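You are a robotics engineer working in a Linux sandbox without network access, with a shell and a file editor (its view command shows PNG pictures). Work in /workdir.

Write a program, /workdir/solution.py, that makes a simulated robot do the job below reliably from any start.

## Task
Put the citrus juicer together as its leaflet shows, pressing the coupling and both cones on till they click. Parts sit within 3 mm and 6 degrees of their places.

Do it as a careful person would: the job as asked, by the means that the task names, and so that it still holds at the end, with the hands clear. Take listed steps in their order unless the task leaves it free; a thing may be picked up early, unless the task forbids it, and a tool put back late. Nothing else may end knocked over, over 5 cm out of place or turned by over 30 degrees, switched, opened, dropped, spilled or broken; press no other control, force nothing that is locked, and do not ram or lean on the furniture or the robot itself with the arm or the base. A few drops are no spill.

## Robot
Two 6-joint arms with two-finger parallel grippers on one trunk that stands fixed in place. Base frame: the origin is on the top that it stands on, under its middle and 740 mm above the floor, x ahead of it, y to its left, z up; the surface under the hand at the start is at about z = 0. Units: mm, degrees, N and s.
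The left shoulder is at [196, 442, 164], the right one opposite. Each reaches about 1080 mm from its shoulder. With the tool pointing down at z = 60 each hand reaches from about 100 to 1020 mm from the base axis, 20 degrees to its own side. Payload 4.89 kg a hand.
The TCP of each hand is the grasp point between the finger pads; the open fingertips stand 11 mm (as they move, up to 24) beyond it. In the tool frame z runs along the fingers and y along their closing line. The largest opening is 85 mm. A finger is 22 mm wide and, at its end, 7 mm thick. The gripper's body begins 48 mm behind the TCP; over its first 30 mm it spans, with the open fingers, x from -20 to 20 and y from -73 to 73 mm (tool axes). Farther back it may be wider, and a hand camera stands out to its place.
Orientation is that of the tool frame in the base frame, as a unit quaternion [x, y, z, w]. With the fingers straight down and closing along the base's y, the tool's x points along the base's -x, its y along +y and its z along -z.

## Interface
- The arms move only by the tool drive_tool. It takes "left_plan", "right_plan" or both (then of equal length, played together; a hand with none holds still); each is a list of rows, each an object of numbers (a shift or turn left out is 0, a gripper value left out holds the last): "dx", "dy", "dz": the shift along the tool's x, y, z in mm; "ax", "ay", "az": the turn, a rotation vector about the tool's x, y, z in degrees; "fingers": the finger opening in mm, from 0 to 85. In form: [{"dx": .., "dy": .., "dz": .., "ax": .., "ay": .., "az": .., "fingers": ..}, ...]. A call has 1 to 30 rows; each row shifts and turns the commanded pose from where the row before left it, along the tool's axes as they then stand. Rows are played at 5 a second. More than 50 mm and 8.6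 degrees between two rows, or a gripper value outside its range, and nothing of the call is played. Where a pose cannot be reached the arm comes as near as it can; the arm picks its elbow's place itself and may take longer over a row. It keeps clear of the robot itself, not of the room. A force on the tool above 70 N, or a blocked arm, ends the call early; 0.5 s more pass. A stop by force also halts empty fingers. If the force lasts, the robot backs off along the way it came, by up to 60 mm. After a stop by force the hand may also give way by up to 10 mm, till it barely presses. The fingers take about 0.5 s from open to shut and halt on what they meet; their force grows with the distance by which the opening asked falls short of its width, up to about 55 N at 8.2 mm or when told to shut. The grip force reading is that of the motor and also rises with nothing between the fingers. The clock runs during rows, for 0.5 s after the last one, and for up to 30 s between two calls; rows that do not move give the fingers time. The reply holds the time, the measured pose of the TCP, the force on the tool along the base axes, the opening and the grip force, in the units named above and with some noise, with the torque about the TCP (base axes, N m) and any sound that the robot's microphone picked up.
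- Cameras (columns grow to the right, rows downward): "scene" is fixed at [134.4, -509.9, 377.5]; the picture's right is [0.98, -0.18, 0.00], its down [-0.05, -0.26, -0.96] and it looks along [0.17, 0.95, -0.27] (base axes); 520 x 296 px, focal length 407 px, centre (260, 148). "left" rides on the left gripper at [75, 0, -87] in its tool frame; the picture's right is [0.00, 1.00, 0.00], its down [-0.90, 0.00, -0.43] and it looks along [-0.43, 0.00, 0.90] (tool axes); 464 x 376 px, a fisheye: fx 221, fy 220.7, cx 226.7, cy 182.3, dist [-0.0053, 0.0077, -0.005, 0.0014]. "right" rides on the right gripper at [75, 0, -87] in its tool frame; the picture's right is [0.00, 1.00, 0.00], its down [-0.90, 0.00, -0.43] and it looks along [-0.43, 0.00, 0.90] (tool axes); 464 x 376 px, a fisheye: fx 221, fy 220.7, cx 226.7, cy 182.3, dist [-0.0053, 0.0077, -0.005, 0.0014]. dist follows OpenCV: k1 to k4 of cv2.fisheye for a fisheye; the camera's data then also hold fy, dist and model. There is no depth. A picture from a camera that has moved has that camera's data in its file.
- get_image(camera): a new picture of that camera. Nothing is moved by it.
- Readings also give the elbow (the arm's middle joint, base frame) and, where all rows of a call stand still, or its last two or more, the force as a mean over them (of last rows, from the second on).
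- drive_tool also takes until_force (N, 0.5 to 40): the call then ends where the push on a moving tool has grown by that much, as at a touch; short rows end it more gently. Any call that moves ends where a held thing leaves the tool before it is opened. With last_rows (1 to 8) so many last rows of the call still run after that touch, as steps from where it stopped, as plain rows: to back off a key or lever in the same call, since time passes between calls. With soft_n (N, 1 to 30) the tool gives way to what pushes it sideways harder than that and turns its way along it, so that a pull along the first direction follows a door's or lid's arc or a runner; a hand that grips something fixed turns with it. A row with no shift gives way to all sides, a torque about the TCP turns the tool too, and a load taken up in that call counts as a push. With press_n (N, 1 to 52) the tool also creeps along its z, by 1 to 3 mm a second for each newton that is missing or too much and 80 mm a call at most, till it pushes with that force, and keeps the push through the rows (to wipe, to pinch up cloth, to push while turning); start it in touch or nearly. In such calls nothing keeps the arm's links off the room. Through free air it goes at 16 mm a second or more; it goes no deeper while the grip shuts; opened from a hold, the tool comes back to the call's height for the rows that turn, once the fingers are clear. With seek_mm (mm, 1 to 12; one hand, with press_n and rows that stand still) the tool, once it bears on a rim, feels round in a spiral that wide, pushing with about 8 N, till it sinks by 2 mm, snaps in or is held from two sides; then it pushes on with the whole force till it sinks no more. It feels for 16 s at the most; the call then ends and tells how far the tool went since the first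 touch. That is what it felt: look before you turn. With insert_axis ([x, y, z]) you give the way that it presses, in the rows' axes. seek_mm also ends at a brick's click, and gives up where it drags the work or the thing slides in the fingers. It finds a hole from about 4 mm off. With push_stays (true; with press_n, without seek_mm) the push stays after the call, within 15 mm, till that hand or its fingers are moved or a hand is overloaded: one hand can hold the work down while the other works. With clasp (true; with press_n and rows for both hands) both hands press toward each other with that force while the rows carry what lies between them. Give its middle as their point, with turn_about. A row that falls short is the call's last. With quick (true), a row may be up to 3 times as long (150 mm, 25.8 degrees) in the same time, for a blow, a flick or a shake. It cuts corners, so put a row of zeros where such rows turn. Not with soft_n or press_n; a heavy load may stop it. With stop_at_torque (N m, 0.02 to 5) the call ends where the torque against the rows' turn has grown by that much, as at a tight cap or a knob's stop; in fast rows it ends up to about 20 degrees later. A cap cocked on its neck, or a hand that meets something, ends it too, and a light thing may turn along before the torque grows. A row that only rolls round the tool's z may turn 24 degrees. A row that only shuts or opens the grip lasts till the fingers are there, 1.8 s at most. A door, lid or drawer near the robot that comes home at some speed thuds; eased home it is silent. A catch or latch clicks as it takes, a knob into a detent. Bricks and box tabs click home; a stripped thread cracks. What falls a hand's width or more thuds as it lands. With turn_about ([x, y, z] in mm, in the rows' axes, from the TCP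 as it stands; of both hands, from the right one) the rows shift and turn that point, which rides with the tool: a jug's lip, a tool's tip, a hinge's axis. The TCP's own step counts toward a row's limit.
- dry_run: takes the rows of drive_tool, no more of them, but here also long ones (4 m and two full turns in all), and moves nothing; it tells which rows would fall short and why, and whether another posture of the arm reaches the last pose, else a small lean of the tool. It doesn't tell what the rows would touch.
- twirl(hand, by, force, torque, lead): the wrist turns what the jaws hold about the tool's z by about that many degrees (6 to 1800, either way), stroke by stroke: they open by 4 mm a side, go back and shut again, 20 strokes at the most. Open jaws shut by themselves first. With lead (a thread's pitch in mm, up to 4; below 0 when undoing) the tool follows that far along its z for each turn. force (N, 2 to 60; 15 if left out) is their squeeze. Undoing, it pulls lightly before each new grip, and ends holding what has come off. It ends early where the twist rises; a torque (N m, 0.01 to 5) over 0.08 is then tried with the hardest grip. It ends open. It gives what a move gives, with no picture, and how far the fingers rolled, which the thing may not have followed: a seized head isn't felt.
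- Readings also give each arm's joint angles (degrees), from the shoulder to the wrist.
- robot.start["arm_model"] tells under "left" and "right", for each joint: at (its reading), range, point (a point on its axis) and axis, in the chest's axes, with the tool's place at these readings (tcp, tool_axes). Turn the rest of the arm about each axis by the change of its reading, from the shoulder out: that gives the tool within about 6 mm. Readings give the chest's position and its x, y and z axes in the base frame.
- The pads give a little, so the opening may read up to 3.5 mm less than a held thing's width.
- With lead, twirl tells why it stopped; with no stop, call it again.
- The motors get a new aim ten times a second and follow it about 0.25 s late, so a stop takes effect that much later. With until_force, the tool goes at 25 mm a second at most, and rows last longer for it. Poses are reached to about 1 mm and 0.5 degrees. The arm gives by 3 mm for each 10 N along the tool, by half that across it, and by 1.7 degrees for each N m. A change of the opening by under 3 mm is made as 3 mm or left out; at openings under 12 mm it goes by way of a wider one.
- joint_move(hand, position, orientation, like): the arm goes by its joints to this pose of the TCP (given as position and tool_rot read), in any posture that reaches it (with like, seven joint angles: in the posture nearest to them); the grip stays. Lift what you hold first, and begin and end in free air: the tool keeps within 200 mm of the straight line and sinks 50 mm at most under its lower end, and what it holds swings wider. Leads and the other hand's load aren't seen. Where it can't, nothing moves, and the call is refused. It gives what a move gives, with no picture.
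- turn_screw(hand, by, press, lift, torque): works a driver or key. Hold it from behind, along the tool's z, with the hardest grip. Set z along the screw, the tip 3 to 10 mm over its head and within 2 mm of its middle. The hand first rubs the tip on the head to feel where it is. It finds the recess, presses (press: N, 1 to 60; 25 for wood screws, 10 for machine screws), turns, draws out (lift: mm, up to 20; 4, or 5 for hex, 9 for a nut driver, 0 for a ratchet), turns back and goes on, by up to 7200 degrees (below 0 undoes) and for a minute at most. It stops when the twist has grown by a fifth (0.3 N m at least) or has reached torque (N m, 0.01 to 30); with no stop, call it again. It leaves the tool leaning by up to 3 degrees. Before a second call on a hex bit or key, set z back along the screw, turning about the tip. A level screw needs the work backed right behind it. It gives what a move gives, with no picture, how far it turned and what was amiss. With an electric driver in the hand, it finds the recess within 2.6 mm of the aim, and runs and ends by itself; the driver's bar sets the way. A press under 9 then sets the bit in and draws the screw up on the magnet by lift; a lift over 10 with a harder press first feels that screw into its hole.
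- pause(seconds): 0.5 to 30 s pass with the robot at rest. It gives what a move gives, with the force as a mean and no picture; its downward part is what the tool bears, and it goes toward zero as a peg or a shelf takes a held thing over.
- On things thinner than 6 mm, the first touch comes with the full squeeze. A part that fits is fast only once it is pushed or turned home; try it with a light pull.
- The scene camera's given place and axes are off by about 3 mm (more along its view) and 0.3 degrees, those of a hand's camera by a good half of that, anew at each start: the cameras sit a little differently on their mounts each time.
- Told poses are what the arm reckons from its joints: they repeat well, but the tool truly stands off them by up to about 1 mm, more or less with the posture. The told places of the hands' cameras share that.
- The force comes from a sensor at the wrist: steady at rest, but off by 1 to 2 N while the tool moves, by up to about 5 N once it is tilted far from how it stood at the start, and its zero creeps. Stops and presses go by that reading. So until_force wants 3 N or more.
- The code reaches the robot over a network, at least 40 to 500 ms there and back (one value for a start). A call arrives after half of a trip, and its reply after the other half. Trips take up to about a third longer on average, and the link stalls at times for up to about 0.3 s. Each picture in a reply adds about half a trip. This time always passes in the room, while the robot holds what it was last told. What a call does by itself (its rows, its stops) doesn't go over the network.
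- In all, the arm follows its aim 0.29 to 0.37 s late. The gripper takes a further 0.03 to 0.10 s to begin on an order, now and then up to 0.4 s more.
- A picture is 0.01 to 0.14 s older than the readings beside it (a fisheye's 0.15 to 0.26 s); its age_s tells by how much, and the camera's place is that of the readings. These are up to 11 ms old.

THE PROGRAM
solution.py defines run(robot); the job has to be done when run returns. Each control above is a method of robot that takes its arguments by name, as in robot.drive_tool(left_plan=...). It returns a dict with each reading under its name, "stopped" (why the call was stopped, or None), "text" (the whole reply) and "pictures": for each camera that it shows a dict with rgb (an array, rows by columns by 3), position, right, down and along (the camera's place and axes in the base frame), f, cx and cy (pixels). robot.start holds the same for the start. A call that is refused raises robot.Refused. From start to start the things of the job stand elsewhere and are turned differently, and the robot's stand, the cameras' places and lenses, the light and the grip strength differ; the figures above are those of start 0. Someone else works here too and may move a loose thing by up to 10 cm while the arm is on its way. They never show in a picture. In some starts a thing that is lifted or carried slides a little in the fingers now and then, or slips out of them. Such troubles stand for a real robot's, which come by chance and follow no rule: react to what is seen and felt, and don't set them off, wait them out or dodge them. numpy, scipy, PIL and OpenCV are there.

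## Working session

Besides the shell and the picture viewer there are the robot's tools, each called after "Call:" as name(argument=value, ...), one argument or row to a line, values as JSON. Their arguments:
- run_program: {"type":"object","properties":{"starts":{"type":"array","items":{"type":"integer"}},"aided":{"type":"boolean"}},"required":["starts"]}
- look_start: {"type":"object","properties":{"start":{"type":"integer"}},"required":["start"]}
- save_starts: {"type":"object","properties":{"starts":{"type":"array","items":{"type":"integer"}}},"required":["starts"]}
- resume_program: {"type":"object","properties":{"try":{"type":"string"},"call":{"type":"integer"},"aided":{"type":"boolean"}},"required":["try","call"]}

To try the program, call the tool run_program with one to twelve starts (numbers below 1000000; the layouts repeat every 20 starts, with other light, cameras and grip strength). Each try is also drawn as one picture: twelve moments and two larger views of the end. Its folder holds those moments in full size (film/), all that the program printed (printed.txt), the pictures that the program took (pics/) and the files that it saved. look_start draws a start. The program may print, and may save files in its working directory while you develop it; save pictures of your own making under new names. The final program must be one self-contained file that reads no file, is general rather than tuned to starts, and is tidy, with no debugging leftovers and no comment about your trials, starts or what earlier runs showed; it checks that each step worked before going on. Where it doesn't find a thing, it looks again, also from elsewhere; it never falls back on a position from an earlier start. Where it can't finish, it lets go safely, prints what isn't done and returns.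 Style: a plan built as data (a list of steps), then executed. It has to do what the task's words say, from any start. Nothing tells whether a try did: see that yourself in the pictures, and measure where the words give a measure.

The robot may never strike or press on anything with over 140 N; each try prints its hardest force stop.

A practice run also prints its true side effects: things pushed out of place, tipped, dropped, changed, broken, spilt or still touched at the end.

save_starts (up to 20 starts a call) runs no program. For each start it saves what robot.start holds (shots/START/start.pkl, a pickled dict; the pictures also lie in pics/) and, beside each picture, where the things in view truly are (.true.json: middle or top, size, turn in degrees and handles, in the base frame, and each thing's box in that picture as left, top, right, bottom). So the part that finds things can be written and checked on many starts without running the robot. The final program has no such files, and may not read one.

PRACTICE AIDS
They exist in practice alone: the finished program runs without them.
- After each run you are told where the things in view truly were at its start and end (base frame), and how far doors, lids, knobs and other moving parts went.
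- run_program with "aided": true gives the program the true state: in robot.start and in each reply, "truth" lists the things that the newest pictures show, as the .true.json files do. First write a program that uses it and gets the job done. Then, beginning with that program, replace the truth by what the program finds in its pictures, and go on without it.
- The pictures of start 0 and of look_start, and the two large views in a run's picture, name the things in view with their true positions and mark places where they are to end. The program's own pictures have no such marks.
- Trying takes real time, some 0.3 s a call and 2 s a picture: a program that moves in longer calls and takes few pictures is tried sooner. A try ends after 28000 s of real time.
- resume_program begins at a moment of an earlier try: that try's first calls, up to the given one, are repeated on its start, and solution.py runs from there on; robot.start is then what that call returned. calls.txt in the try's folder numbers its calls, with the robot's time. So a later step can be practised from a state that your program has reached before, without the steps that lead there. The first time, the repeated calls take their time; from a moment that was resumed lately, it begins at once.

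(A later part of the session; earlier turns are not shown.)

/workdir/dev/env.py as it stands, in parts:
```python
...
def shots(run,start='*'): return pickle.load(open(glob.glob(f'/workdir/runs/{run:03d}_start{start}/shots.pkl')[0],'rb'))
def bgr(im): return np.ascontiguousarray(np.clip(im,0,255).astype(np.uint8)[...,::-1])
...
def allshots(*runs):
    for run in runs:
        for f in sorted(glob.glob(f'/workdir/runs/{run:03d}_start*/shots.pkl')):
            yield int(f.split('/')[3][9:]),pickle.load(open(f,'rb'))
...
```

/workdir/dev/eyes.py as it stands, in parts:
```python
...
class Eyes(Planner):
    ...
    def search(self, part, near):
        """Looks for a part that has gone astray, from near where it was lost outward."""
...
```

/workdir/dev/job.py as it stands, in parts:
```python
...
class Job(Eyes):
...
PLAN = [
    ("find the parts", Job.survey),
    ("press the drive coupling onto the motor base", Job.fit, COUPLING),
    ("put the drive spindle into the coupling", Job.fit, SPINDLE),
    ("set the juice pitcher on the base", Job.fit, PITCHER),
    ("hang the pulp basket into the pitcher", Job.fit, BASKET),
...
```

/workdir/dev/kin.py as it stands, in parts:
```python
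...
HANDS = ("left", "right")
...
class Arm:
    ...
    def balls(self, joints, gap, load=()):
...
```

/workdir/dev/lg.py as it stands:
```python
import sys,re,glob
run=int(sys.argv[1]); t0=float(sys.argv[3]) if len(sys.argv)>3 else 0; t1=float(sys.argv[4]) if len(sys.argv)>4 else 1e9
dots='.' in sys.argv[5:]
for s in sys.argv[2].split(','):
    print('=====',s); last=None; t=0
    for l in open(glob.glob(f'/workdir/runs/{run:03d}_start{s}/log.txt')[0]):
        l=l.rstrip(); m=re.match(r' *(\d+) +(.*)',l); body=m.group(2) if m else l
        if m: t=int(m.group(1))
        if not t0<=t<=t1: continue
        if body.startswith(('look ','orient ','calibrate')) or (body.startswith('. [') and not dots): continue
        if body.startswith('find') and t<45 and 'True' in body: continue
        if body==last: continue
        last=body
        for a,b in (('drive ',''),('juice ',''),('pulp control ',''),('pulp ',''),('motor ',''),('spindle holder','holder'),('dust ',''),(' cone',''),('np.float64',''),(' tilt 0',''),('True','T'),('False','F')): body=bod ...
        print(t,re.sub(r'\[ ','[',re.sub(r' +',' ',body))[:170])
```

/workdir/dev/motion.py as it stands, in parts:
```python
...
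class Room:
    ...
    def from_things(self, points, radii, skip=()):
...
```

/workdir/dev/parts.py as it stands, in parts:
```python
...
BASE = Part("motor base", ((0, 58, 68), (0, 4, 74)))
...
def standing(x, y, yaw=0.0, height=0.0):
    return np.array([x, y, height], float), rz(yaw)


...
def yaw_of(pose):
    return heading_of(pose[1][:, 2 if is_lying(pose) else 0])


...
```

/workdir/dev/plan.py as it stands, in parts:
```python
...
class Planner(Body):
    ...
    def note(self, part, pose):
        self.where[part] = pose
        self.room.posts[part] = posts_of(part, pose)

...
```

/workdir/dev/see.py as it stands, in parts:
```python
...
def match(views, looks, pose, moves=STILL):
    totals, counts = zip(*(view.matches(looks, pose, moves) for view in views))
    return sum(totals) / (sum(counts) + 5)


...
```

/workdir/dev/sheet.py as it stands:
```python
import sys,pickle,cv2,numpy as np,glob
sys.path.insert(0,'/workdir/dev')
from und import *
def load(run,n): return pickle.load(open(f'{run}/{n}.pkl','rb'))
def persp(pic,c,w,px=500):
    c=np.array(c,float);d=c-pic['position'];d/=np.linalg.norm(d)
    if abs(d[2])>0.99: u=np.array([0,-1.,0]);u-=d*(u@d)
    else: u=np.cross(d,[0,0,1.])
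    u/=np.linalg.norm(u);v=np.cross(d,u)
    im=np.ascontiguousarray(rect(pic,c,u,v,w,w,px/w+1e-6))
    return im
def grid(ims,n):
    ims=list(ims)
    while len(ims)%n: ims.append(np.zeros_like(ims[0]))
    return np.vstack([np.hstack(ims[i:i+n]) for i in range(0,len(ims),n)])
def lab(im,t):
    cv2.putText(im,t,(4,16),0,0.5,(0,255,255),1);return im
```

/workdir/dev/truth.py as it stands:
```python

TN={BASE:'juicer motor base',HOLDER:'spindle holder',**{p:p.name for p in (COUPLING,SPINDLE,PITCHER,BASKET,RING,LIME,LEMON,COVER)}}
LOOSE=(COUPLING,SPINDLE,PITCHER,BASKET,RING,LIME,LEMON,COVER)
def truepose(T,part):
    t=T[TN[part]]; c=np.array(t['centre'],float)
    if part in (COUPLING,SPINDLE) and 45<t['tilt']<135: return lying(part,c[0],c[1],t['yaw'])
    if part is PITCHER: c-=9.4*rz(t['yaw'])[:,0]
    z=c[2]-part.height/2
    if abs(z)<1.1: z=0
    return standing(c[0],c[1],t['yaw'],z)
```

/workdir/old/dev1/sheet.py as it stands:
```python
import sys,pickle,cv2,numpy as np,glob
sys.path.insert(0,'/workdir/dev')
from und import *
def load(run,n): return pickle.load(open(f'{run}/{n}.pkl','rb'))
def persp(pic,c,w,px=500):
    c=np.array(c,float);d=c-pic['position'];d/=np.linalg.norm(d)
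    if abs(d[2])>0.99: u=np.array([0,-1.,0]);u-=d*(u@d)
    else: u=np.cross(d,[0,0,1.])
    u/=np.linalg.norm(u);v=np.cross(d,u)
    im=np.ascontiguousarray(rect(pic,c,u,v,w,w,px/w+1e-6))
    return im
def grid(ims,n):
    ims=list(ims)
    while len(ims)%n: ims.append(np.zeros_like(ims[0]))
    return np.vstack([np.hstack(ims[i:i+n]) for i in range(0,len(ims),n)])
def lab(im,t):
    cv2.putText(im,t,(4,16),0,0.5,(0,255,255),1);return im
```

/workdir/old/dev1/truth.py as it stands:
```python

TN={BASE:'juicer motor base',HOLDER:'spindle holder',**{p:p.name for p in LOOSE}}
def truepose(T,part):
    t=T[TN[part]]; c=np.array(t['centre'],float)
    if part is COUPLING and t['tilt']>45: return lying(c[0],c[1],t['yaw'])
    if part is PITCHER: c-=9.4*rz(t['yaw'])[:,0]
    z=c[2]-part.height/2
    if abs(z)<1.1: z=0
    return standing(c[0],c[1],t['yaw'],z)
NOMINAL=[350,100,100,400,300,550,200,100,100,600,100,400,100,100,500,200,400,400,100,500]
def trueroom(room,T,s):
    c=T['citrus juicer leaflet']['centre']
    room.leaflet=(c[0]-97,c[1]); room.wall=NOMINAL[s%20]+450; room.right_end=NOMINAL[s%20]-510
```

Call:
run_program(
  starts=[0,1,2,3],
  aided=true,
)

```text
start 0: the program ran to its end; ended at 1175 s after 955 calls; force stops 0; side effects: none; picture: runs/024_start0/film.png
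truly, at the start (base frame, mm): juicer motor base middle [350.0, 291.0, 37.0], turned 0.0 degrees; drive spindle middle [209.0, 456.0, 31.0], turned -65.0 degrees; juice pitcher middle [445.0, 516.0, 30.0], turned 0.0 degrees; pulp basket middle [421.0, 120.0, 13.0], turned -41.0 degrees; pulp control ring middle [188.0, 322.0, 12.0], turned 35.0 degrees; dust cover middle [334.0, 731.0, 32.0], turned -39.0 degrees; drive coupling middle [384.0, 396.0, 11.0], turned -76.0 degrees; lime cone middle [289.0, 69.0, 17.0], turned -173.0 degrees; lemon cone middle [286.0, 534.0, 23.0], turned -175.0 degrees; brass thumb nut middle [326.0, -175.0, 8.0], turned -90.0 degrees; brass thumb nut middle [271.0, -175.0, 8.0], turned -90.0 degrees; glass vase middle [441.0, -305.0, 50.0], turned -90.0 degrees; stand post middle [276.0, -247.0, 51.0], turned -90.0 degrees; glass vase middle [361.0, -305.0, 50.0], turned -90.0 degrees; spindle holder middle [209.0, 456.0, 9.0], turned -65.0 degrees; stand post middle [276.0, -303.0, 51.0], turned -90.0 degrees
truly, at the end (base frame, mm): juicer motor base middle [350.0, 290.0, 37.0], turned 0.0 degrees; juice pitcher middle [361.0, 291.0, 92.0], turned -2.0 degrees; pulp basket middle [351.0, 291.0, 119.0], turned -41.0 degrees; pulp control ring middle [351.0, 292.0, 121.0], turned -2.0 degrees; dust cover middle [334.0, 731.0, 32.0], turned -39.0 degrees; drive coupling middle [350.0, 290.0, 77.0], turned 70.0 degrees; lime cone middle [350.0, 291.0, 133.0], turned -174.0 degrees; lemon cone middle [350.0, 291.0, 142.0], turned -163.0 degrees; spindle holder middle [209.0, 456.0, 9.0], turned -65.0 degrees; citrus juicer leaflet middle [643.0, 362.0, 133.0], turned -90.0 degrees

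start 1: the program ran to its end; ended at 1043 s after 687 calls; force stops 0; side effects: none; picture: runs/024_start1/film.png
truly, at the start (base frame, mm): juicer motor base middle [408.0, 129.0, 37.0], turned 104.0 degrees; drive spindle middle [244.0, 199.0, 31.0], turned -72.0 degrees; juice pitcher middle [443.0, 290.0, 30.0], turned 1.0 degrees; pulp basket middle [413.0, -54.0, 13.0], turned 8.0 degrees; pulp control ring middle [209.0, -155.0, 12.0], turned 42.0 degrees; dust cover middle [402.0, 461.0, 32.0], turned 153.0 degrees; drive coupling middle [166.0, 206.0, 11.0], turned -88.0 degrees; lime cone middle [289.0, 21.0, 17.0], turned -62.0 degrees; lemon cone middle [253.0, 400.0, 23.0], turned -73.0 degrees; citrus juicer leaflet middle [640.0, 100.0, 133.0], turned -90.0 degrees; spindle holder middle [244.0, 199.0, 9.0], turned -72.0 degrees
truly, at the end (base frame, mm): juicer motor base middle [409.0, 129.0, 37.0], turned 104.0 degrees; juice pitcher middle [406.0, 139.0, 92.0], turned 105.0 degrees; pulp basket middle [408.0, 130.0, 119.0], turned 9.0 degrees; pulp control ring middle [407.0, 131.0, 121.0], turned 104.0 degrees; dust cover middle [407.0, 129.0, 157.0], turned 153.0 degrees; lime cone middle [408.0, 130.0, 133.0], turned -63.0 degrees; lemon cone middle [408.0, 130.0, 142.0], turned -43.0 degrees; citrus juicer leaflet middle [640.0, 100.0, 133.0], turned -90.0 degrees; spindle holder middle [244.0, 199.0, 9.0], turned -72.0 degrees

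start 2: the program ran to its end; ended at 696 s after 461 calls; force stops 0; side effects: none; picture: runs/024_start2/film.png
truly, at the start (base frame, mm): juicer motor base middle [395.0, 46.0, 37.0], turned -57.0 degrees; drive spindle middle [241.0, 240.0, 31.0], turned -100.0 degrees; juice pitcher middle [434.0, 261.0, 30.0], turned 27.0 degrees; pulp basket middle [455.0, -156.0, 13.0], turned -85.0 degrees; pulp control ring middle [283.0, -314.0, 12.0], turned -114.0 degrees; dust cover middle [247.0, 412.0, 32.0], turned 83.0 degrees; drive coupling middle [137.0, -71.0, 11.0], turned -155.0 degrees; lime cone middle [141.0, 34.0, 17.0], turned -126.0 degrees; lemon cone middle [264.0, 124.0, 23.0], turned 92.0 degrees; citrus juicer leaflet middle [640.0, 100.0, 133.0], turned -90.0 degrees; spindle holder middle [241.0, 240.0, 9.0], turned -100.0 degrees; glass vase middle [441.0, -555.0, 50.0], turned -90.0 degrees; brass thumb nut middle [326.0, -425.0, 8.0], turned -90.0 degrees; glass vase middle [361.0, -555.0, 50.0], turned -90.0 degrees; glass vase middle [494.0, -630.0, 50.0], turned -90.0 degrees
truly, at the end (base frame, mm): juicer motor base middle [395.0, 46.0, 37.0], turned -56.0 degrees; juice pitcher middle [401.0, 37.0, 92.0], turned -59.0 degrees; pulp basket middle [396.0, 45.0, 119.0], turned -84.0 degrees; pulp control ring middle [396.0, 45.0, 121.0], turned -58.0 degrees; dust cover middle [396.0, 44.0, 157.0], turned 83.0 degrees; lime cone middle [396.0, 46.0, 133.0], turned -81.0 degrees; lemon cone middle [396.0, 46.0, 142.0], turned 96.0 degrees; citrus juicer leaflet middle [640.0, 100.0, 133.0], turned -90.0 degrees; spindle holder middle [241.0, 240.0, 9.0], turned -100.0 degrees

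start 3: the program ran to its end; ended at 613 s after 400 calls; force stops 0; side effects: none; picture: runs/024_start3/film.png
truly, at the start (base frame, mm): juicer motor base middle [215.0, 355.0, 37.0], turned 177.0 degrees; drive spindle middle [198.0, 486.0, 31.0], turned -117.0 degrees; juice pitcher middle [429.0, 668.0, 30.0], turned -79.0 degrees; pulp basket middle [211.0, 176.0, 13.0], turned -133.0 degrees; pulp control ring middle [381.0, 51.0, 12.0], turned -102.0 degrees; dust cover middle [176.0, 638.0, 32.0], turned 98.0 degrees; drive coupling middle [343.0, 304.0, 11.0], turned 33.0 degrees; lime cone middle [476.0, 489.0, 17.0], turned 37.0 degrees; lemon cone middle [361.0, 457.0, 23.0], turned 101.0 degrees; spindle holder middle [198.0, 486.0, 9.0], turned -117.0 degrees; brass thumb nut middle [326.0, -125.0, 8.0], turned -90.0 degrees; brass thumb nut middle [271.0, -125.0, 8.0], turned -90.0 degrees; stand post middle [276.0, -197.0, 51.0], turned -90.0 degrees; glass vase middle [361.0, -255.0, 50.0], turned -90.0 degrees; glass vase middle [441.0, -255.0, 50.0], turned -90.0 degrees; stand post middle [276.0, -253.0, 51.0], turned -90.0 degrees
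truly, at the end (base frame, mm): juicer motor base middle [215.0, 355.0, 37.0], turned 177.0 degrees; drive spindle middle [215.0, 355.0, 103.0], turned -104.0 degrees; juice pitcher middle [205.0, 356.0, 92.0], turned 177.0 degrees; pulp basket middle [215.0, 356.0, 119.0], turned -12.0 degrees; pulp control ring middle [215.0, 355.0, 121.0], turned 178.0 degrees; dust cover middle [176.0, 638.0, 32.0], turned 98.0 degrees; lime cone middle [215.0, 355.0, 133.0], turned 95.0 degrees; lemon cone middle [215.0, 356.0, 142.0], turned -170.0 degrees
```

```bash
cd /workdir; python3 dev/lg.py 24 0 230 | grep -v "choose\|NOROUTE" | head -150
```

```text
===== 0
245 sink short 0.0
246 grip l 38 -> 38.9 [350.7 289.2 107.5] [1. 0. 0.6]
248 check_seat pitcher
251 track pitcher T 0.32 at [351.1 289.5 92. ] yaw -2 ERR [0.5 0.4 0. ] yaw -1
251 fit basket
251 pick basket
261 track basket T 0.65 at [420.6 120.2 13. ] yaw 0 ERR [-0.4 0.2 0. ] yaw 41
271 track basket T 0.63 at [421.5 120. 13. ] yaw 0 ERR [0.5 0. 0. ] yaw 41
281 track basket T 0.66 at [421. 120.5 13. ] yaw 0 ERR [0. 0.5 0. ] yaw 41
284 track basket T 0.63 at [421. 120.8 13. ] yaw 0 ERR [0. 0.8 0. ] yaw 41
289 grip r 0 -> 22.0 [421.5 121. 27.1] [-0.1 0.1 1.4]
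292 insert basket
298 track base T 0.59 at [348.9 290.5 37. ] yaw -2 ERR [-1.1 1.5 0. ] yaw -2
311 push
315 sink short 10.2
315 tap_about
328 sink short 0.6
329 grip r 30 -> 29.5 [349.9 290.2 133.4] [0.2 0. 0.7]
331 check_seat basket
341 track basket T 0.45 at [350.1 290.5 119. ] yaw 0 ERR [0.1 0.5 0. ] yaw 41
341 fit ring
341 pick ring
346 track ring T 0.9 at [187.5 322. 11.5] yaw 34 ERR [-0.5 0. 0. ] yaw -1
349 track ring T 0.87 at [187.3 322. 11.5] yaw 36 ERR [-0.7 0. -0. ] yaw 1
354 grip r 0 -> 6.1 [218. 345.8 41.1] [0. -0.3 0.9]
357 insert ring
361 track basket T 0.58 at [349.6 289.3 119. ] yaw 0 ERR [-0.4 -0.7 0. ] yaw 41
371 push
374 sink short 4.8
374 tap_about
383 sink short 0.2
385 grip r 14 -> 14.0 [387.6 290.7 150. ] [-0.1 -0.2 0.6]
386 check_seat ring
391 track ring T 0.83 at [350. 289.8 120.5] yaw -2 ERR [0. -0.2 -0.5] yaw 0
391 fit lime
391 pick lime
396 track lime T 0.84 at [289.2 68.9 17. ] yaw 0 ERR [0.2 -0.1 -0. ] yaw 173
400 track lime T 0.84 at [289.5 68.7 17. ] yaw 0 ERR [0.5 -0.3 -0. ] yaw 173
405 grip r 0 -> 35.6 [288.9 69.4 26.1] [0.7 -0.7 2.6]
408 insert lime
412 track basket T 0.52 at [349.7 290.3 119. ] yaw 0 ERR [-1.3 0.3 0. ] yaw 41
421 push
426 sink short 1.6
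426 push
433 heard snap
437 grip r 44 -> 44.3 [350. 290.3 142. ] [0.3 -0.5 0.1]
438 check_seat lime
442 track lime T 0.78 at [350.9 290.5 133. ] yaw 0 ERR [-0.1 0.5 0. ] yaw 172
442 fit lemon
442 pick lemon
454 track lemon T 0.85 at [286.6 533.7 23. ] yaw 0 ERR [0.6 -0.3 -0. ] yaw 175
458 track lemon T 0.82 at [286.9 533.9 23. ] yaw 0 ERR [0.9 -0.1 -0. ] yaw 175
463 grip l 0 -> 54.7 [287.5 533.1 24.4] [0.6 0.7 1.1]
466 insert lemon
470 track basket T 0.43 at [350.7 290.1 119. ] yaw 0 ERR [-0.3 0.1 0. ] yaw 41
480 push
483 sink short 1.6
483 push
491 grip l 64 -> 64.1 [352.4 288.9 143.3] [0.9 0.5 1. ]
492 press_home lemon
499 push
508 heard snap
511 STOPPED stopped in row 2 (left hand): the held thing left the tool; the commanded pose is now the measured one
511 Trying again: the left arm was stopped on its way.
512 pick lemon
523 track lemon T 0.78 at [348.7 289.3 142. ] yaw 15 ERR [-1.3 0.3 0. ] yaw 175
527 track lemon T 0.72 at [349.5 289.3 142. ] yaw 15 ERR [-0.5 0.3 0. ] yaw 175
533 grip r 0 -> 54.7 [349.8 289.6 141.6] [-0.2 0.2 0.2]
536 insert lemon
539 track basket T 0.54 at [349.8 290.1 119. ] yaw 0 ERR [-1.2 0.1 0. ] yaw 41
548 sink short 0.9
548 push
558 grip r 64 -> 64.1 [349.9 290.1 141.8] [0.4 0. 0.6]
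559 press_home lemon
566 push
591 STOPPED stopped in row 2 (right hand): the held thing left the tool; the commanded pose is now the measured one
591 Trying again: the right arm was stopped on its way.
592 pick lemon
596 track lemon T 0.76 at [349.1 289.3 142. ] yaw 15 ERR [-0.9 -0.7 0. ] yaw 177 tilt 1
599 track lemon T 0.73 at [349.3 289.8 142. ] yaw 15 ERR [-0.7 -0.2 0. ] yaw 177 tilt 1
604 grip r 0 -> 54.7 [349.6 290.3 141.7] [0.1 0.1 0.6]
607 insert lemon
610 track basket T 0.57 at [349.8 290.7 119. ] yaw 0 ERR [-0.2 0.7 0. ] yaw 41
619 push
632 sink short 0.7
632 push
642 grip r 64 -> 64.8 [349.8 290.5 140.7] [0. -0.4 0.3]
643 press_home lemon
650 push
672 STOPPED stopped in row 2 (right hand): the held thing left the tool; the commanded pose is now the measured one
672 Trying again: the right arm was stopped on its way.
674 pick lemon
677 track lemon T 0.78 at [349.5 290. 142. ] yaw 15 ERR [-0.5 -0. 0. ] yaw 176
680 track lemon T 0.73 at [349.9 290.3 142. ] yaw 15 ERR [-0.1 0.3 0. ] yaw 176
685 grip r 0 -> 54.7 [350.2 290.3 141.6] [0.5 -0.7 0.7]
688 insert lemon
691 track basket T 0.61 at [349.8 291.2 119. ] yaw 0 ERR [-0.2 1.2 0. ] yaw 41
701 sink short 0.5
701 push
710 grip r 64 -> 64.1 [350.7 291.6 141.3] [0.3 -0.2 0.7]
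712 press_home lemon
718 push
742 STOPPED stopped in row 2 (right hand): the held thing left the tool; the commanded pose is now the measured one
742 Trying again: the right arm was stopped on its way.
743 pick lemon
746 track lemon T 0.77 at [348.8 290.1 142. ] yaw 15 ERR [-1.2 0.1 0. ] yaw 176
749 track lemon T 0.72 at [349.3 290.3 142. ] yaw 15 ERR [-0.7 0.3 0. ] yaw 176
754 grip r 0 -> 54.7 [348.8 290.6 142.6] [0.1 -0.3 2.6]
757 insert lemon
760 track basket T 0.55 at [349.8 290.8 119. ] yaw 0 ERR [-1.2 0.8 0. ] yaw 41
770 sink short 0.2
770 push
780 grip r 64 -> 64.1 [349.5 290.2 142.4] [0.3 0. 0.1]
781 press_home lemon
788 push
810 STOPPED stopped in row 2 (right hand): the held thing left the tool; the commanded pose is now the measured one
810 Trying again: the right arm was stopped on its way.
811 pick lemon
815 track lemon T 0.78 at [349.5 289.9 142. ] yaw 15 ERR [-0.5 -0.1 0. ] yaw 176
818 track lemon T 0.73 at [350. 290.5 142. ] yaw 15 ERR [-0. 0.5 0. ] yaw 176
823 grip r 0 -> 54.7 [349.8 291.3 141.6] [-0.3 -0.2 0.6]
826 insert lemon
829 track basket T 0.58 at [349.8 291. 119. ] yaw 0 ERR [-1.2 1. 0. ] yaw 41
839 sink short 0.2
839 push
849 grip r 64 -> 63.7 [350.1 291.2 141.1] [0. -0.3 0.5]
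850 press_home lemon
857 push
880 STOPPED stopped in row 2 (right hand): the held thing left the tool; the commanded pose is now the measured one
880 Trying again: the right arm was stopped on its way.
881 pick lemon
885 track lemon T 0.77 at [349.6 290.2 142. ] yaw 15 ERR [-0.4 0.2 0. ] yaw 176
888 track lemon T 0.72 at [349.9 290.2 142. ] yaw 15 ERR [-0.1 0.2 0. ] yaw 176
894 grip r 0 -> 54.7 [349.4 290.7 141.8] [-0.1 0. 0.4]
896 insert lemon
900 track basket T 0.56 at [350.1 290.6 119. ] yaw 0 ERR [-0.9 0.6 0. ] yaw 41
909 sink short 0.6
909 push
919 grip r 64 -> 64.8 [349.5 290.7 141.9] [-0.3 0. 0.6]
920 press_home lemon
927 push
949 STOPPED stopped in row 7 (right hand): the held thing left the tool; the commanded pose is now the measured one
952 Trying again: the lemon didn't click.
953 pick lemon
957 track lemon T 0.77 at [349.8 290.9 142. ] yaw 15 ERR [-1.2 -0.1 0. ] yaw 178 tilt 1
960 track lemon T 0.73 at [350.3 291.1 142. ] yaw 15 ERR [-0.7 0.1 0. ] yaw 178 tilt 1
966 grip r 0 -> 54.7 [350.4 291. 142.1] [0.4 0.1 0.8]
969 insert lemon
972 track basket T 0.52 at [350. 291.1 119. ] yaw 0 ERR [-1. 0.1 0. ] yaw 41
```

```bash
cd /workdir; python3 dev/lg.py 24 0 476 592 . | grep -v "choose\|NOROUTE" | cut -c1-100; cat > /tmp/p1.py <<'E'
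exec(open('/workdir/dev/env.py').read())
S=shots(24,0); ims=[]
for i,x in enumerate(S):
    if 'lemon' in x['tag'] and 520<x['state']['time_s']<620:
        ims.append(lab(bgr(x['pic']['rgb']),'%d %s'%(x['state']['time_s'],x['tag'][-25:])))
        print(x['state']['time_s'],[(k,v['centre']) for k,v in x['truth'].items() if k in x['seen'] and ('cone' in k or 'spindle' in k)])
cv2.imwrite('/workdir/v/a.png',grid(ims,3))
E
python3 /tmp/p1.py
```

```text
===== 0
480 . [352.4 289.6 145. ] [1.1 -0.7 0.9] 54.7
480 push
481 . [352.4 289.4 144.7] [0.5 -0.6 3.1] 54.7
482 . [352.5 289.2 144.5] [0.5 -0.3 6. ] 54.7
482 . [352.3 289.3 143.9] [0.8 -0.3 11.6] 54.7
483 . [351.6 289.4 144.8] [1.2 -0.2 2.3] 54.7
483 sink short 1.6
483 push
484 . [352. 289.2 144.5] [0.2 0.2 6.6] 54.7
485 . [352.5 289.2 144.3] [-0.2 0.1 9.2] 54.7
486 . [352.4 289.2 144.1] [0.4 0.3 14.8] 54.7
487 . [352.5 289.2 144.1] [0.1 0. 17.1] 54.7
488 . [352.8 289.1 143.9] [-0.9 -0.2 22.8] 54.7
489 . [352.6 289.1 144.5] [0.9 0.2 3.8] 54.7
491 grip l 64 -> 64.1 [352.4 288.9 143.3] [0.9 0.5 1. ]
492 press_home lemon
499 push
500 . [350.6 290.5 184.9] [0.9 0.8 3.2] 16.6
501 . [351.1 289.9 184.6] [1. 1.3 7.8] 16.6
502 . [351.8 290.1 184.3] [1. 0.8 10.5] 16.9
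503 . [351.7 290.4 184.1] [1.1 0.7 13.3] 16.9
504 . [351.8 289.9 184. ] [0.8 1.1 15.8] 16.9
505 . [352.6 290.5 183.9] [1.1 1.6 20.4] 17.3
506 . [352.5 290.3 183.8] [1.4 1.9 23.2] 17.3
507 . [352.6 290.2 183.2] [0.8 0.2 26.5] 18.0
508 . [352.7 290.1 183.1] [-0.1 1.3 31.8] 18.0
508 heard snap
509 . [353. 290. 182.3] [0.2 1. 31.8] 17.6
511 . [352.7 289.6 184.2] [0.3 0.4 4.7] 14.4
511 STOPPED stopped in row 2 (left hand): the held thing left the tool; the commanded pose is now th
511 Trying again: the left arm was stopped on its way.
512 pick lemon
523 track lemon T 0.78 at [348.7 289.3 142. ] yaw 15 ERR [-1.3 0.3 0. ] yaw 175
527 track lemon T 0.72 at [349.5 289.3 142. ] yaw 15 ERR [-0.5 0.3 0. ] yaw 175
533 grip r 0 -> 54.7 [349.8 289.6 141.6] [-0.2 0.2 0.2]
536 insert lemon
539 track basket T 0.54 at [349.8 290.1 119. ] yaw 0 ERR [-1.2 0.1 0. ] yaw 41
548 . [349.8 290.3 141.8] [0.1 -0.5 0.6] 54.7
548 sink short 0.9
548 push
549 . [349.8 290.3 141.7] [0.1 -0.9 3. ] 54.7
550 . [349.8 290.3 141.7] [0. -1.1 4.9] 54.7
551 . [349.8 290.4 141.5] [-0.5 -1.5 8.7] 54.7
552 . [349.9 290.4 141.5] [-0.9 -2. 10.7] 54.7
553 . [349.9 290.1 141.4] [-0.7 -0.6 14.2] 54.7
554 . [349.7 290.5 141.4] [-0.3 -3.1 16.4] 54.7
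555 . [349.8 290.2 141.3] [-1.1 -1.6 20. ] 54.7
556 . [349.9 290.1 141.8] [-0.1 -0.5 1.5] 54.7
558 grip r 64 -> 64.1 [349.9 290.1 141.8] [0.4 0. 0.6]
559 press_home lemon
566 push
567 . [349.6 290.2 183.7] [0. -0.3 3.2] 16.6
568 . [349.7 290.5 183.3] [0.2 -0.1 6.7] 16.9
569 . [349.7 290.3 182.8] [0.2 0.1 8.6] 16.9
570 . [349.7 290.3 182.7] [0.2 -0.1 9.9] 17.3
571 . [349.9 290.6 182.4] [0.2 0.6 13.7] 17.3
572 . [349.2 291. 182.5] [-0.1 0.7 15.2] 17.3
573 . [349.6 291.3 182.4] [0.1 0.7 17.2] 17.3
574 . [349.2 292.3 182.2] [-0.3 0.8 20.6] 17.6
575 . [349.4 292. 182.2] [0. 1. 22.3] 17.6
576 . [349.6 292.4 182.1] [0. 1.3 24.5] 17.6
577 . [349.3 292.4 182. ] [0.1 0.7 28.4] 17.6
578 . [349.5 292.5 181.9] [-0.3 0.5 30.4] 17.6
580 . [349.3 292.9 181.9] [0.2 -0.8 33.9] 17.6
581 . [349.1 293. 181.9] [0.1 -0.9 36. ] 17.6
582 . [349. 293.2 181.8] [-0.2 -1.1 39.5] 17.6
583 . [348.8 292.8 181.8] [-0.1 -0.5 40.9] 17.6
584 . [348.9 293.1 181.8] [-0.2 -1.1 43.1] 17.6
585 . [348.8 292.9 181.7] [-0.4 -1.1 46.7] 17.6
586 . [348.9 293.2 181.7] [-0.6 -1.2 50.5] 17.6
587 . [349. 293.1 181.6] [-0.8 -0.9 52.2] 17.6
588 . [349.1 293.2 181.6] [-1. -1.1 54.4] 17.6
589 . [349.2 293.2 181.6] [-1.2 -1.8 58. ] 17.6
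591 . [349. 293.2 183.7] [0.2 -1. 4.5] 14.8
591 STOPPED stopped in row 2 (right hand): the held thing left the tool; the commanded pose is now t
591 Trying again: the right arm was stopped on its way.
592 pick lemon
523.3 [('drive spindle', [350.0, 289.0, 103.0]), ('lime cone', [350.0, 289.0, 133.0]), ('lemon cone', [350.0, 289.0, 142.0]), ('spindle holder', [209.0, 456.0, 9.0])]
526.7 [('drive spindle', [350.0, 289.0, 103.0]), ('lime cone', [350.0, 289.0, 133.0]), ('lemon cone', [350.0, 289.0, 142.0]), ('spindle holder', [209.0, 456.0, 9.0])]
538.7 [('drive spindle', [427.0, 290.0, 176.0]), ('lime cone', [427.0, 290.0, 206.0]), ('lemon cone', [427.0, 290.0, 215.0]), ('spindle holder', [209.0, 456.0, 9.0])]
595.7 [('drive spindle', [350.0, 289.0, 103.0]), ('lime cone', [350.0, 290.0, 133.0]), ('lemon cone', [350.0, 290.0, 142.0]), ('spindle holder', [209.0, 456.0, 9.0])]
599.0 [('drive spindle', [350.0, 289.0, 103.0]), ('lime cone', [350.0, 290.0, 133.0]), ('lemon cone', [350.0, 290.0, 142.0]), ('spindle holder', [209.0, 456.0, 9.0])]
610.2 [('drive spindle', [429.0, 286.0, 166.0]), ('lime cone', [429.0, 286.0, 196.0]), ('lemon cone', [429.0, 286.0, 205.0]), ('spindle holder', [209.0, 456.0, 9.0])]
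```

View /workdir/v/a.png

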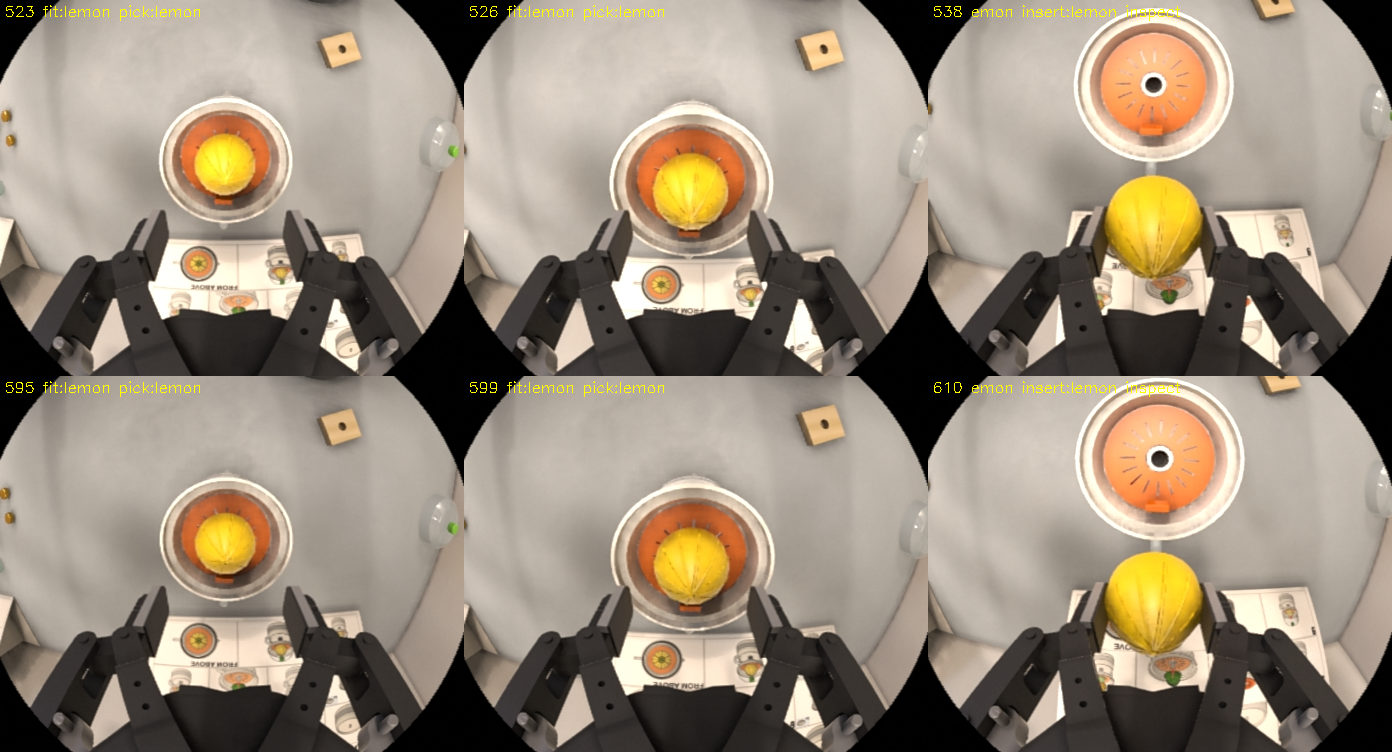

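```bash
cd /workdir; cat > dev/lg.py <<'E'
import sys,re,glob
run=int(sys.argv[1]); t0=float(sys.argv[3]) if len(sys.argv)>3 else 0; t1=float(sys.argv[4]) if len(sys.argv)>4 else 1e9
opts=sys.argv[5:]; dots='.' in opts; full=dots or 'f' in opts
for s in sys.argv[2].split(','):
    print('=====',s); last=None; t=0; out=[]
    for l in open(glob.glob(f'/workdir/runs/{run:03d}_start{s}/log.txt')[0]):
        l=l.rstrip(); m=re.match(r' *(\d+) +(.*)',l); body=m.group(2) if m else l
        if m: t=int(m.group(1))
        if not t0<=t<=t1: continue
        if body.startswith(('look ','orient ','calibrate')) or (body.startswith('. [') and not dots): continue
        if body.startswith('find') and t<45 and 'True' in body: continue
        if body==last: continue
        last=body
        for a,b in (('drive ',''),('juice ',''),('pulp control ',''),('pulp ',''),('motor ',''),('spindle holder','holder'),('dust ',''),(' cone',''),('np.float64',''),(' tilt 0',''),('True','T'),('False','F'),('; the commanded pose is now the measured one','')): body=body.replace(a,b)
        body=re.sub(r'\[ ','[',re.sub(r' +',' ',body)).strip()
        if full: print(t,body[:170]); continue
        w=body.split()
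        if w[0] in('pick','insert','push','check_seat','survey','grip','make_room'): continue
        if w[0]=='track' and ' T ' in body:
            e=re.search(r'ERR \[(.*?)\]',body); sc=float(re.search(r' T (\S+)',body).group(1))
            if not e or np_ok(e) if False else (not e or max(abs(float(x)) for x in e.group(1).split())<2.2): continue
        if w[0]=='read_coupling' and ' T ' in body: continue
        if w[0]=='choose':
            body=' '.join([w[1][0]]+w[2:-2]).replace('seat lean ','L').replace('lean ','L')
            if out and out[-1]==body: continue
        if w[0]=='NOROUTE': 
            if out and out[-1]=='NOROUTE': continue
            body='NOROUTE'
        if w[0]=='sink': body='s'+w[2]
        if w[0]=='fit': body='\n%d %s:'%(t,w[1].upper())
        if w[0] in('Trying','STOPPED','TROUBLE'): body='\n   %d %s'%(t,body)
        out.append(body[:150])
    if not full: print(' | '.join(out))
E
python3 dev/lg.py 24 1,2,3 | cut -c1-900
```

```text
===== 1

22 COUPLING: | l L45 | NOROUTE | l L45 | 
   67 STOPPED stopped in row 4 (left hand): the held thing left the tool | 
   67 Trying again: the left arm was stopped on its way. | put_back coupling | retrieve coupling | search coupling | find coupling T at [176.6 206.4 11. ] yaw 92 lying ERR [0.6 0.4 0. ] yaw 89 tilt 90 | l L45 | s5.3 | heard snap | 
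158 SPINDLE: | r L0 | s14.8 | tap_about | s14.6 | s15.5 | s14.5 | s15.7 | s16.3 | s15.4 | s15.9 | 
   352 Trying again: the spindle didn't go in. | put_back spindle | set_down spindle | r L0 | s12.8 | wiggle | s0.3 | 
433 PITCHER: | l L0 | r L0 | l L0 | track pitcher F 0.02 at [433.3 290.2 30. ] yaw 2 ERR [84.7 -29.5 0. ] yaw 0 | 
   501 Trying again: the pitcher has moved. | l L0 | track pitcher F 0.03 at [433.3 290.2 30. ] yaw 2 ERR [84.7 -29.5 0. ] yaw 0 | find pitcher F at [433.3 290.2 30. ] yaw 2 ERR [84.7 -29.5 0. ] yaw 0 | search pitcher | find pitcher F at [433.3 290.2 30. ] yaw 2 ERR [84.7 -29.5 0. ] yaw 0 | find pitcher T at [348.2 322. 30. ] yaw 2 ERR [-0.4 2.3 0. ] yaw 0 | r L0 | s29.3 | tap_about | s-0.3 | 
576 BASKET: | l L0 | r L0 | 
   610 STOPPED stopped in row 1 (right hand): the held thing left the tool | 
   610 Trying again: the right arm was stopped on its way. | put_back basket | retrieve basket | search basket | find basket T at [414.4 -54.6 13. ] yaw 0 ERR [0.4 0.4 0. ] yaw -8 | l L0 | r L0 | s1.3 | 
677 RING: | l L0 | NOROUTE | l L0 | s0.2 | 
726 LIME: | l L0 | s1.1 | press_home lime | heard snap | 
794 LEMON: | r L0 | NOROUTE | r L0 | s0.7 | press_home lemon | heard snap | 
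878 COVER: | r L20 | s5.3 | tap_about | s4.9 | 
   982 Trying again: the cover didn't go in. | put_back cover | set_down cover | r L10 | s0.8 | DONE | cpu 40
===== 2

21 COUPLING: | r stage [185. -60. 11.] L0 | set_down coupling | l L45 | track coupling F 0.03 at [199. -62.4 11. ] yaw -1 lying ERR [-45. 56.6 0. ] yaw -39 tilt 90 | 
   89 Trying again: the coupling has moved. | l L45 | track coupling F 0.1 at [199. -62.4 11. ] yaw -1 lying ERR [-45. 56.6 0. ] yaw -39 tilt 90 | find coupling F at [199. -62.4 11. ] yaw -1 lying ERR [-45. 56.6 0. ] yaw -39 tilt 90 | search coupling | find coupling T at [244. -120.1 11. ] yaw 128 lying ERR [-0. -1.1 0. ] yaw 90 tilt 90 | l L45 | s6.3 | heard snap | 
173 SPINDLE: | l L0 | 
   204 Trying again: the spindle slipped out of the fingers. | put_back spindle | retrieve spindle | l L0 | s1.6 | 
255 PITCHER: | r L0 | s30.9 | tap_about | s1.1 | 
363 BASKET: | l L0 | r L0 | l L0 | s10.4 | tap_about | s0.4 | 
444 RING: | l L0 | heard thud | 
   465 STOPPED stopped in row 7 (left hand): the held thing left the tool | 
   465 Trying again: the left arm was stopped on its way. | put_back ring | retrieve ring | search ring | find ring T at [378.5 -206.2 11.5] yaw -100 ERR [-1.5 0.8 0. ] yaw 0 | l L0 | s-0.5 | 
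519 LIME: | l L0 | s1.3 | heard snap | 
568 LEMON: | r L0 | l L0 | s1.5 | heard snap | 
649 COVER: | r L0 | s0.8 | DONE | cpu 26
===== 3

38 COUPLING: | l L45 | s5.4 | heard snap | 
109 SPINDLE: | r L20 | NOROUTE | l L30 | s-0.1 | 
176 PITCHER: | l L24 | s30.8 | tap_about | s30.3 | s0.3 | 
278 BASKET: | r L0 | s10.6 | tap_about | s0.0 | 
356 RING: | l L40 | s5.2 | tap_about | s0.2 | 
434 LIME: | r L30 | s2.7 | press_home lime | heard snap | 
   517 STOPPED stopped in row 4 (right hand): the held thing left the tool | 
529 LEMON: | r L10 | s1.0 | press_home lemon | heard snap | 
   599 STOPPED stopped in row 4 (right hand): the held thing left the tool | 
607 COVER: | l L20 | NOROUTE | 
   613 Trying again: the left arm finds no way. | l L20 | NOROUTE | 
   613 Trying again: the left arm finds no way. | l L20 | NOROUTE | 
   613 Trying again: the left arm finds no way. | l L20 | NOROUTE | 
   613 Trying again: the left arm finds no way. | l L20 | NOROUTE | 
   613 Trying again: the left arm finds no way. | l L20 | NOROUTE | 
   613 Trying again: the left arm finds no way. | l L20 | NOROUTE | 
   613 Trying again: the left arm finds no way. | l L20 | NOROUTE | 
   613 Trying again: the left arm finds no way. | l L20 | NOROUTE | 
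   613 Trying again: the left arm finds no way. | l L20 | NOROUTE | 
   613 Trying again: the left arm finds no way. | 
   613 TROUBLE the cover couldn't be fitted | cpu 66
```

```bash
cd /workdir; python3 dev/lg.py 24 3 585 620 f | head -30; python3 dev/lg.py 24 1 180 260 . | cut -c1-110 | head -70
```

```text
===== 3
598 heard snap
599 STOPPED stopped in row 4 (right hand): the held thing left the tool
603 check_seat lemon
607 track lemon T 0.85 at [214.8 355. 142. ] yaw 90 ERR [-0.2 -1. 0. ] yaw -100 tilt 1
607 fit cover
607 pick cover
607 choose left seat lean 20 w 21
613 NOROUTE left [75. -12. 67. 55. 90. -1.] [-120. -42. 141. 85. 76. 43.] [[51.0, 13.0], [558.0, 158.0]] other [0. 0. 54.8 54.8 90. 0.1]
613 Trying again: the left arm finds no way.
613 pick cover
613 choose left seat lean 20 w 21
613 NOROUTE left [75. -12. 67. 55. 90. -1.] [-120. -42. 141. 85. 76. 43.] [[51.0, 13.0], [558.0, 158.0]] other [0. 0. 54.8 54.8 90. 0.1]
613 Trying again: the left arm finds no way.
613 pick cover
613 choose left seat lean 20 w 21
613 NOROUTE left [75. -12. 67. 55. 90. -1.] [-120. -42. 141. 85. 76. 43.] [[51.0, 13.0], [558.0, 158.0]] other [0. 0. 54.8 54.8 90. 0.1]
613 Trying again: the left arm finds no way.
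613 pick cover
613 choose left seat lean 20 w 21
613 NOROUTE left [75. -12. 67. 55. 90. -1.] [-120. -42. 141. 85. 76. 43.] [[51.0, 13.0], [558.0, 158.0]] other [0. 0. 54.8 54.8 90. 0.1]
613 Trying again: the left arm finds no way.
613 pick cover
613 choose left seat lean 20 w 21
613 NOROUTE left [75. -12. 67. 55. 90. -1.] [-120. -42. 141. 85. 76. 43.] [[51.0, 13.0], [558.0, 158.0]] other [0. 0. 54.8 54.8 90. 0.1]
613 Trying again: the left arm finds no way.
613 pick cover
613 choose left seat lean 20 w 21
613 NOROUTE left [75. -12. 67. 55. 90. -1.] [-120. -42. 141. 85. 76. 43.] [[51.0, 13.0], [558.0, 158.0]] other [0. 0. 54.8 54.8 90. 0.1]
613 Trying again: the left arm finds no way.
===== 1
182 grip r 0 -> 12.7 [245. 199.2 50.1] [-0.2 0.1 0.7]
186 insert spindle
190 track base T 0.67 at [408.3 128.9 37. ] yaw 0 ERR [0.3 -0.1 0. ] yaw -104
202 . [408.9 129.9 136.9] [-0.1 0.5 -0.3] 12.7
202 push
203 . [408.9 129.9 136.9] [-0.3 0. 1.8] 12.7
204 . [409. 130. 136.9] [-1.2 -1. 6.3] 12.7
205 . [408.8 129.9 136.9] [0.1 -0.1 8. ] 12.7
206 . [409.1 130.1 136.9] [-1.8 -1.6 12.8] 12.7
207 . [409.3 129.8 136.9] [-1.1 2.4 -0.3] 12.7
207 sink short 14.8
207 tap_about
210 . [408.9 129.1 137. ] [0.9 2.4 2.5] 12.7
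212 . [408.9 128.8 137.5] [-0.4 1.6 2.7] 12.7
214 . [408.9 129.2 136.9] [-0.4 0.4 1.7] 12.7
216 . [408.3 128.6 137.6] [2.4 0.9 2.6] 12.7
219 . [409.1 128.7 137.6] [-1.3 1.2 1.8] 12.7
221 . [408.7 129.4 137.4] [1.5 -1.3 1.8] 12.7
223 . [408.3 128.3 137.6] [1.6 2. 2.5] 12.7
225 . [409.6 129. 137.2] [-1.5 0. 2.9] 12.7
228 . [408.5 129.4 137.5] [1.3 0.1 2.5] 12.7
230 . [409.4 128.4 137.7] [-0.9 1.9 3.2] 12.7
232 . [409.1 129.9 137.6] [-0.7 -1.4 2. ] 12.7
235 . [408.2 128.5 138. ] [1.7 0.8 2.5] 12.7
237 . [410.1 128.9 137.9] [-1.4 0.7 2. ] 12.7
239 . [408.5 130. 137.6] [1.9 -1. 2.7] 12.7
241 . [408.7 127.3 139.6] [-0.7 -0.8 6.3] 12.7
244 . [410.3 130.3 138.5] [-0.4 -0.5 0.7] 12.7
245 . [410.1 129.8 136.7] [-0.1 -0.2 0.8] 12.7
245 push
246 . [410.1 129.7 136.7] [-0.3 -0.2 2.7] 12.7
247 . [410.1 129.8 136.7] [-1. -1.3 7. ] 12.7
248 . [410.1 129.8 136.7] [-1.3 -1.5 9.3] 12.7
249 . [410.1 129.8 136.7] [0.1 0. 0.8] 12.7
249 sink short 14.6
252 . [406.9 129.6 139.7] [-0.1 0.2 2.3] 12.7
254 . [410.4 128.5 138.8] [-0.4 1.2 0.6] 12.7
256 . [410.4 129.1 136.6] [-0.1 2.2 -0.2] 12.7
256 push
257 . [410.4 128.9 136.8] [-1.5 2.8 2. ] 12.7
258 . [410.4 128.9 136.6] [-2.2 2.8 5.7] 12.7
259 . [410.4 129.1 136.6] [-1.6 0.1 8.6] 12.7
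260 . [410.4 128.4 137.6] [-1.1 2.7 -0.6] 12.7
260 sink short 15.5
```

```bash
cd /workdir; python3 dev/lg.py 24 1 878 1050 . | cut -c1-110 | awk 'NR<34 || NR>70'
```

```text
===== 1
878 track lemon T 0.84 at [408.6 128.7 142. ] yaw 30 ERR [-0.4 -0.3 0. ] yaw 73
878 fit cover
878 pick cover
878 choose right seat lean 20 w 21
882 track cover T 0.75 at [403.3 461.6 32. ] yaw 0 ERR [1.3 0.6 0. ] yaw -153
882 choose right seat lean 20 w 21
885 track cover T 0.74 at [403.7 461.4 32. ] yaw 0 ERR [1.7 0.4 0. ] yaw -153
891 grip r 0 -> 21.6 [400.5 460. 78. ] [-0.6 0. 1.3]
894 insert cover
898 track basket T 0.45 at [408.8 128.9 119. ] yaw 0 ERR [-0.2 -1.1 0. ] yaw -8
909 . [405.4 127. 206.9] [0.1 -0.2 1. ] 21.6
909 push
910 . [405.4 126.9 206.9] [0.4 -0.1 3. ] 21.6
911 . [405.4 126.9 206.9] [-0.1 -0.8 7.1] 21.6
912 . [405.4 127. 206.9] [-0.2 -1.2 9.3] 21.6
913 . [405.4 126.9 206.9] [0.4 -0.1 1.2] 21.6
913 sink short 5.3
913 tap_about
916 . [405.8 128.2 207.1] [0. -0.6 2.7] 21.6
918 . [406.6 127. 207.1] [-0.1 -0.9 3.4] 21.6
920 . [407. 128.2 207.2] [0.4 -0.3 3. ] 21.6
922 . [405.5 127.3 207.1] [0.8 -0.1 3.2] 21.6
925 . [407.2 127.2 207.2] [0.8 0.2 2.4] 21.6
927 . [406.2 129.1 207.3] [1.5 0. 2.5] 21.6
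929 . [405.4 126.5 207.1] [0.5 -0.1 1.4] 21.6
932 . [407.6 128.4 207.1] [1. -0.1 2.3] 21.6
934 . [404.9 127.7 207. ] [1. 0.2 2.6] 21.6
936 . [407.1 126. 207.2] [1.2 0. 3.4] 21.6
938 . [407. 128.9 207.1] [1. 0.1 3.3] 21.6
941 . [404.7 126.8 206.9] [0.5 -0.4 1.2] 21.6
943 . [407.9 127.3 206.9] [0.2 -0.3 2.1] 21.6
945 . [405.1 129.2 207.1] [0.1 -0.4 1.7] 21.6
1036 check_seat cover
1041 track cover T 0.58 at [407.7 129.5 156. ] yaw 0 ERR [0.7 0.5 -1. ] yaw -153
1041 DONE
1041 cpu 40
```

```bash
cd /workdir; ls shots | tr '\n' ' '; cat > /tmp/g1.py <<'E'
exec(open('/workdir/dev/env.py').read())
class Fake: pass
ORDER=[s[2] for s in PLAN[1:]]
def world(s,S):
    X=[x for x in S if x['tag']=='survey']; T={}
    for x in S[::-1]: T.update(x['truth'])
    R=Fake(); R.start=pickle.load(open(f'/workdir/shots/{s}/start.pkl','rb')); J=Job(R)
    return J,T
if __name__=='__main__':
  for s,S in sorted(allshots(9,10,11),key=lambda e:e[0]):
    J,T=world(s,S); b=truepose(T,BASE); 
    row=[]
    for upto in (2,3,4,8):
        J.room.posts={}; J.note(BASE,b)
        for p in ORDER[:upto]: J.note(p,standing(*b[0][:2],yaw_of(b),p.seat))
        for h in HANDS:
            q=np.array([[a,0,55,55,90,0] for a in range(-170,171,2)],float)
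            g=J.arms[h].balls(q,85)[1]; c=J.room.from_things(*g)
            bad=q[c<0,0]
            if len(bad): row.append(f'{upto}:{h[0]} {bad.min():.0f}..{bad.max():.0f}')
    print(s,J.arms['left'].root.round(),b[0][:2],round(yaw_of(b)),row,J.arms['left'].limits[0])
E
python3 /tmp/g1.py
```

```text
0 1 10 11 12 13 14 15 16 17 18 19 2 3 4 5 6 7 8 9 0 [ 60. 420. 164.] [350. 291.] 0 [] [-170.  170.]
1 [ 60. 420. 164.] [408. 129.] 104 [] [-170.  170.]
2 [ 60. 420. 164.] [395.  46.] -57 [] [-170.  170.]
3 [ 60. 420. 164.] [215. 355.] 177 ['2:l -88..-46', '3:l -104..-22', '4:l -110..-22', '8:l -112..-22'] [-170.  170.]
4 [ 60. 420. 164.] [407. 271.] 87 [] [-170.  170.]
5 [ 60. 420. 164.] [371. 539.] -5 [] [-170.  170.]
6 [ 60. 420. 164.] [404. 183.] -157 [] [-170.  170.]
7 [ 60. 420. 164.] [141. 146.] -168 [] [-170.  170.]
8 [ 60. 420. 164.] [376.  10.] 174 [] [-170.  170.]
9 [ 60. 420. 164.] [355. 537.] 37 [] [-170.  170.]
10 [ 60. 420. 164.] [395. 120.] 77 [] [-170.  170.]
11 [ 60. 420. 164.] [206. 319.] 163 ['2:l -74..-36', '3:l -90..-12', '4:l -96..-12', '8:l -96..-12'] [-170.  170.]
12 [ 60. 420. 164.] [344.  52.] -55 [] [-170.  170.]
13 [ 60. 420. 164.] [410. 100.] 78 [] [-170.  170.]
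14 [ 60. 420. 164.] [410. 485.] 53 [] [-170.  170.]
15 [ 60. 420. 164.] [354. 190.] -95 [] [-170.  170.]
16 [ 60. 420. 164.] [402. 395.] 64 [] [-170.  170.]
17 [ 60. 420. 164.] [408. 391.] 45 [] [-170.  170.]
18 [ 60. 420. 164.] [162. 151.] -25 [] [-170.  170.]
19 [ 60. 420. 164.] [333. 503.] -85 [] [-170.  170.]
```

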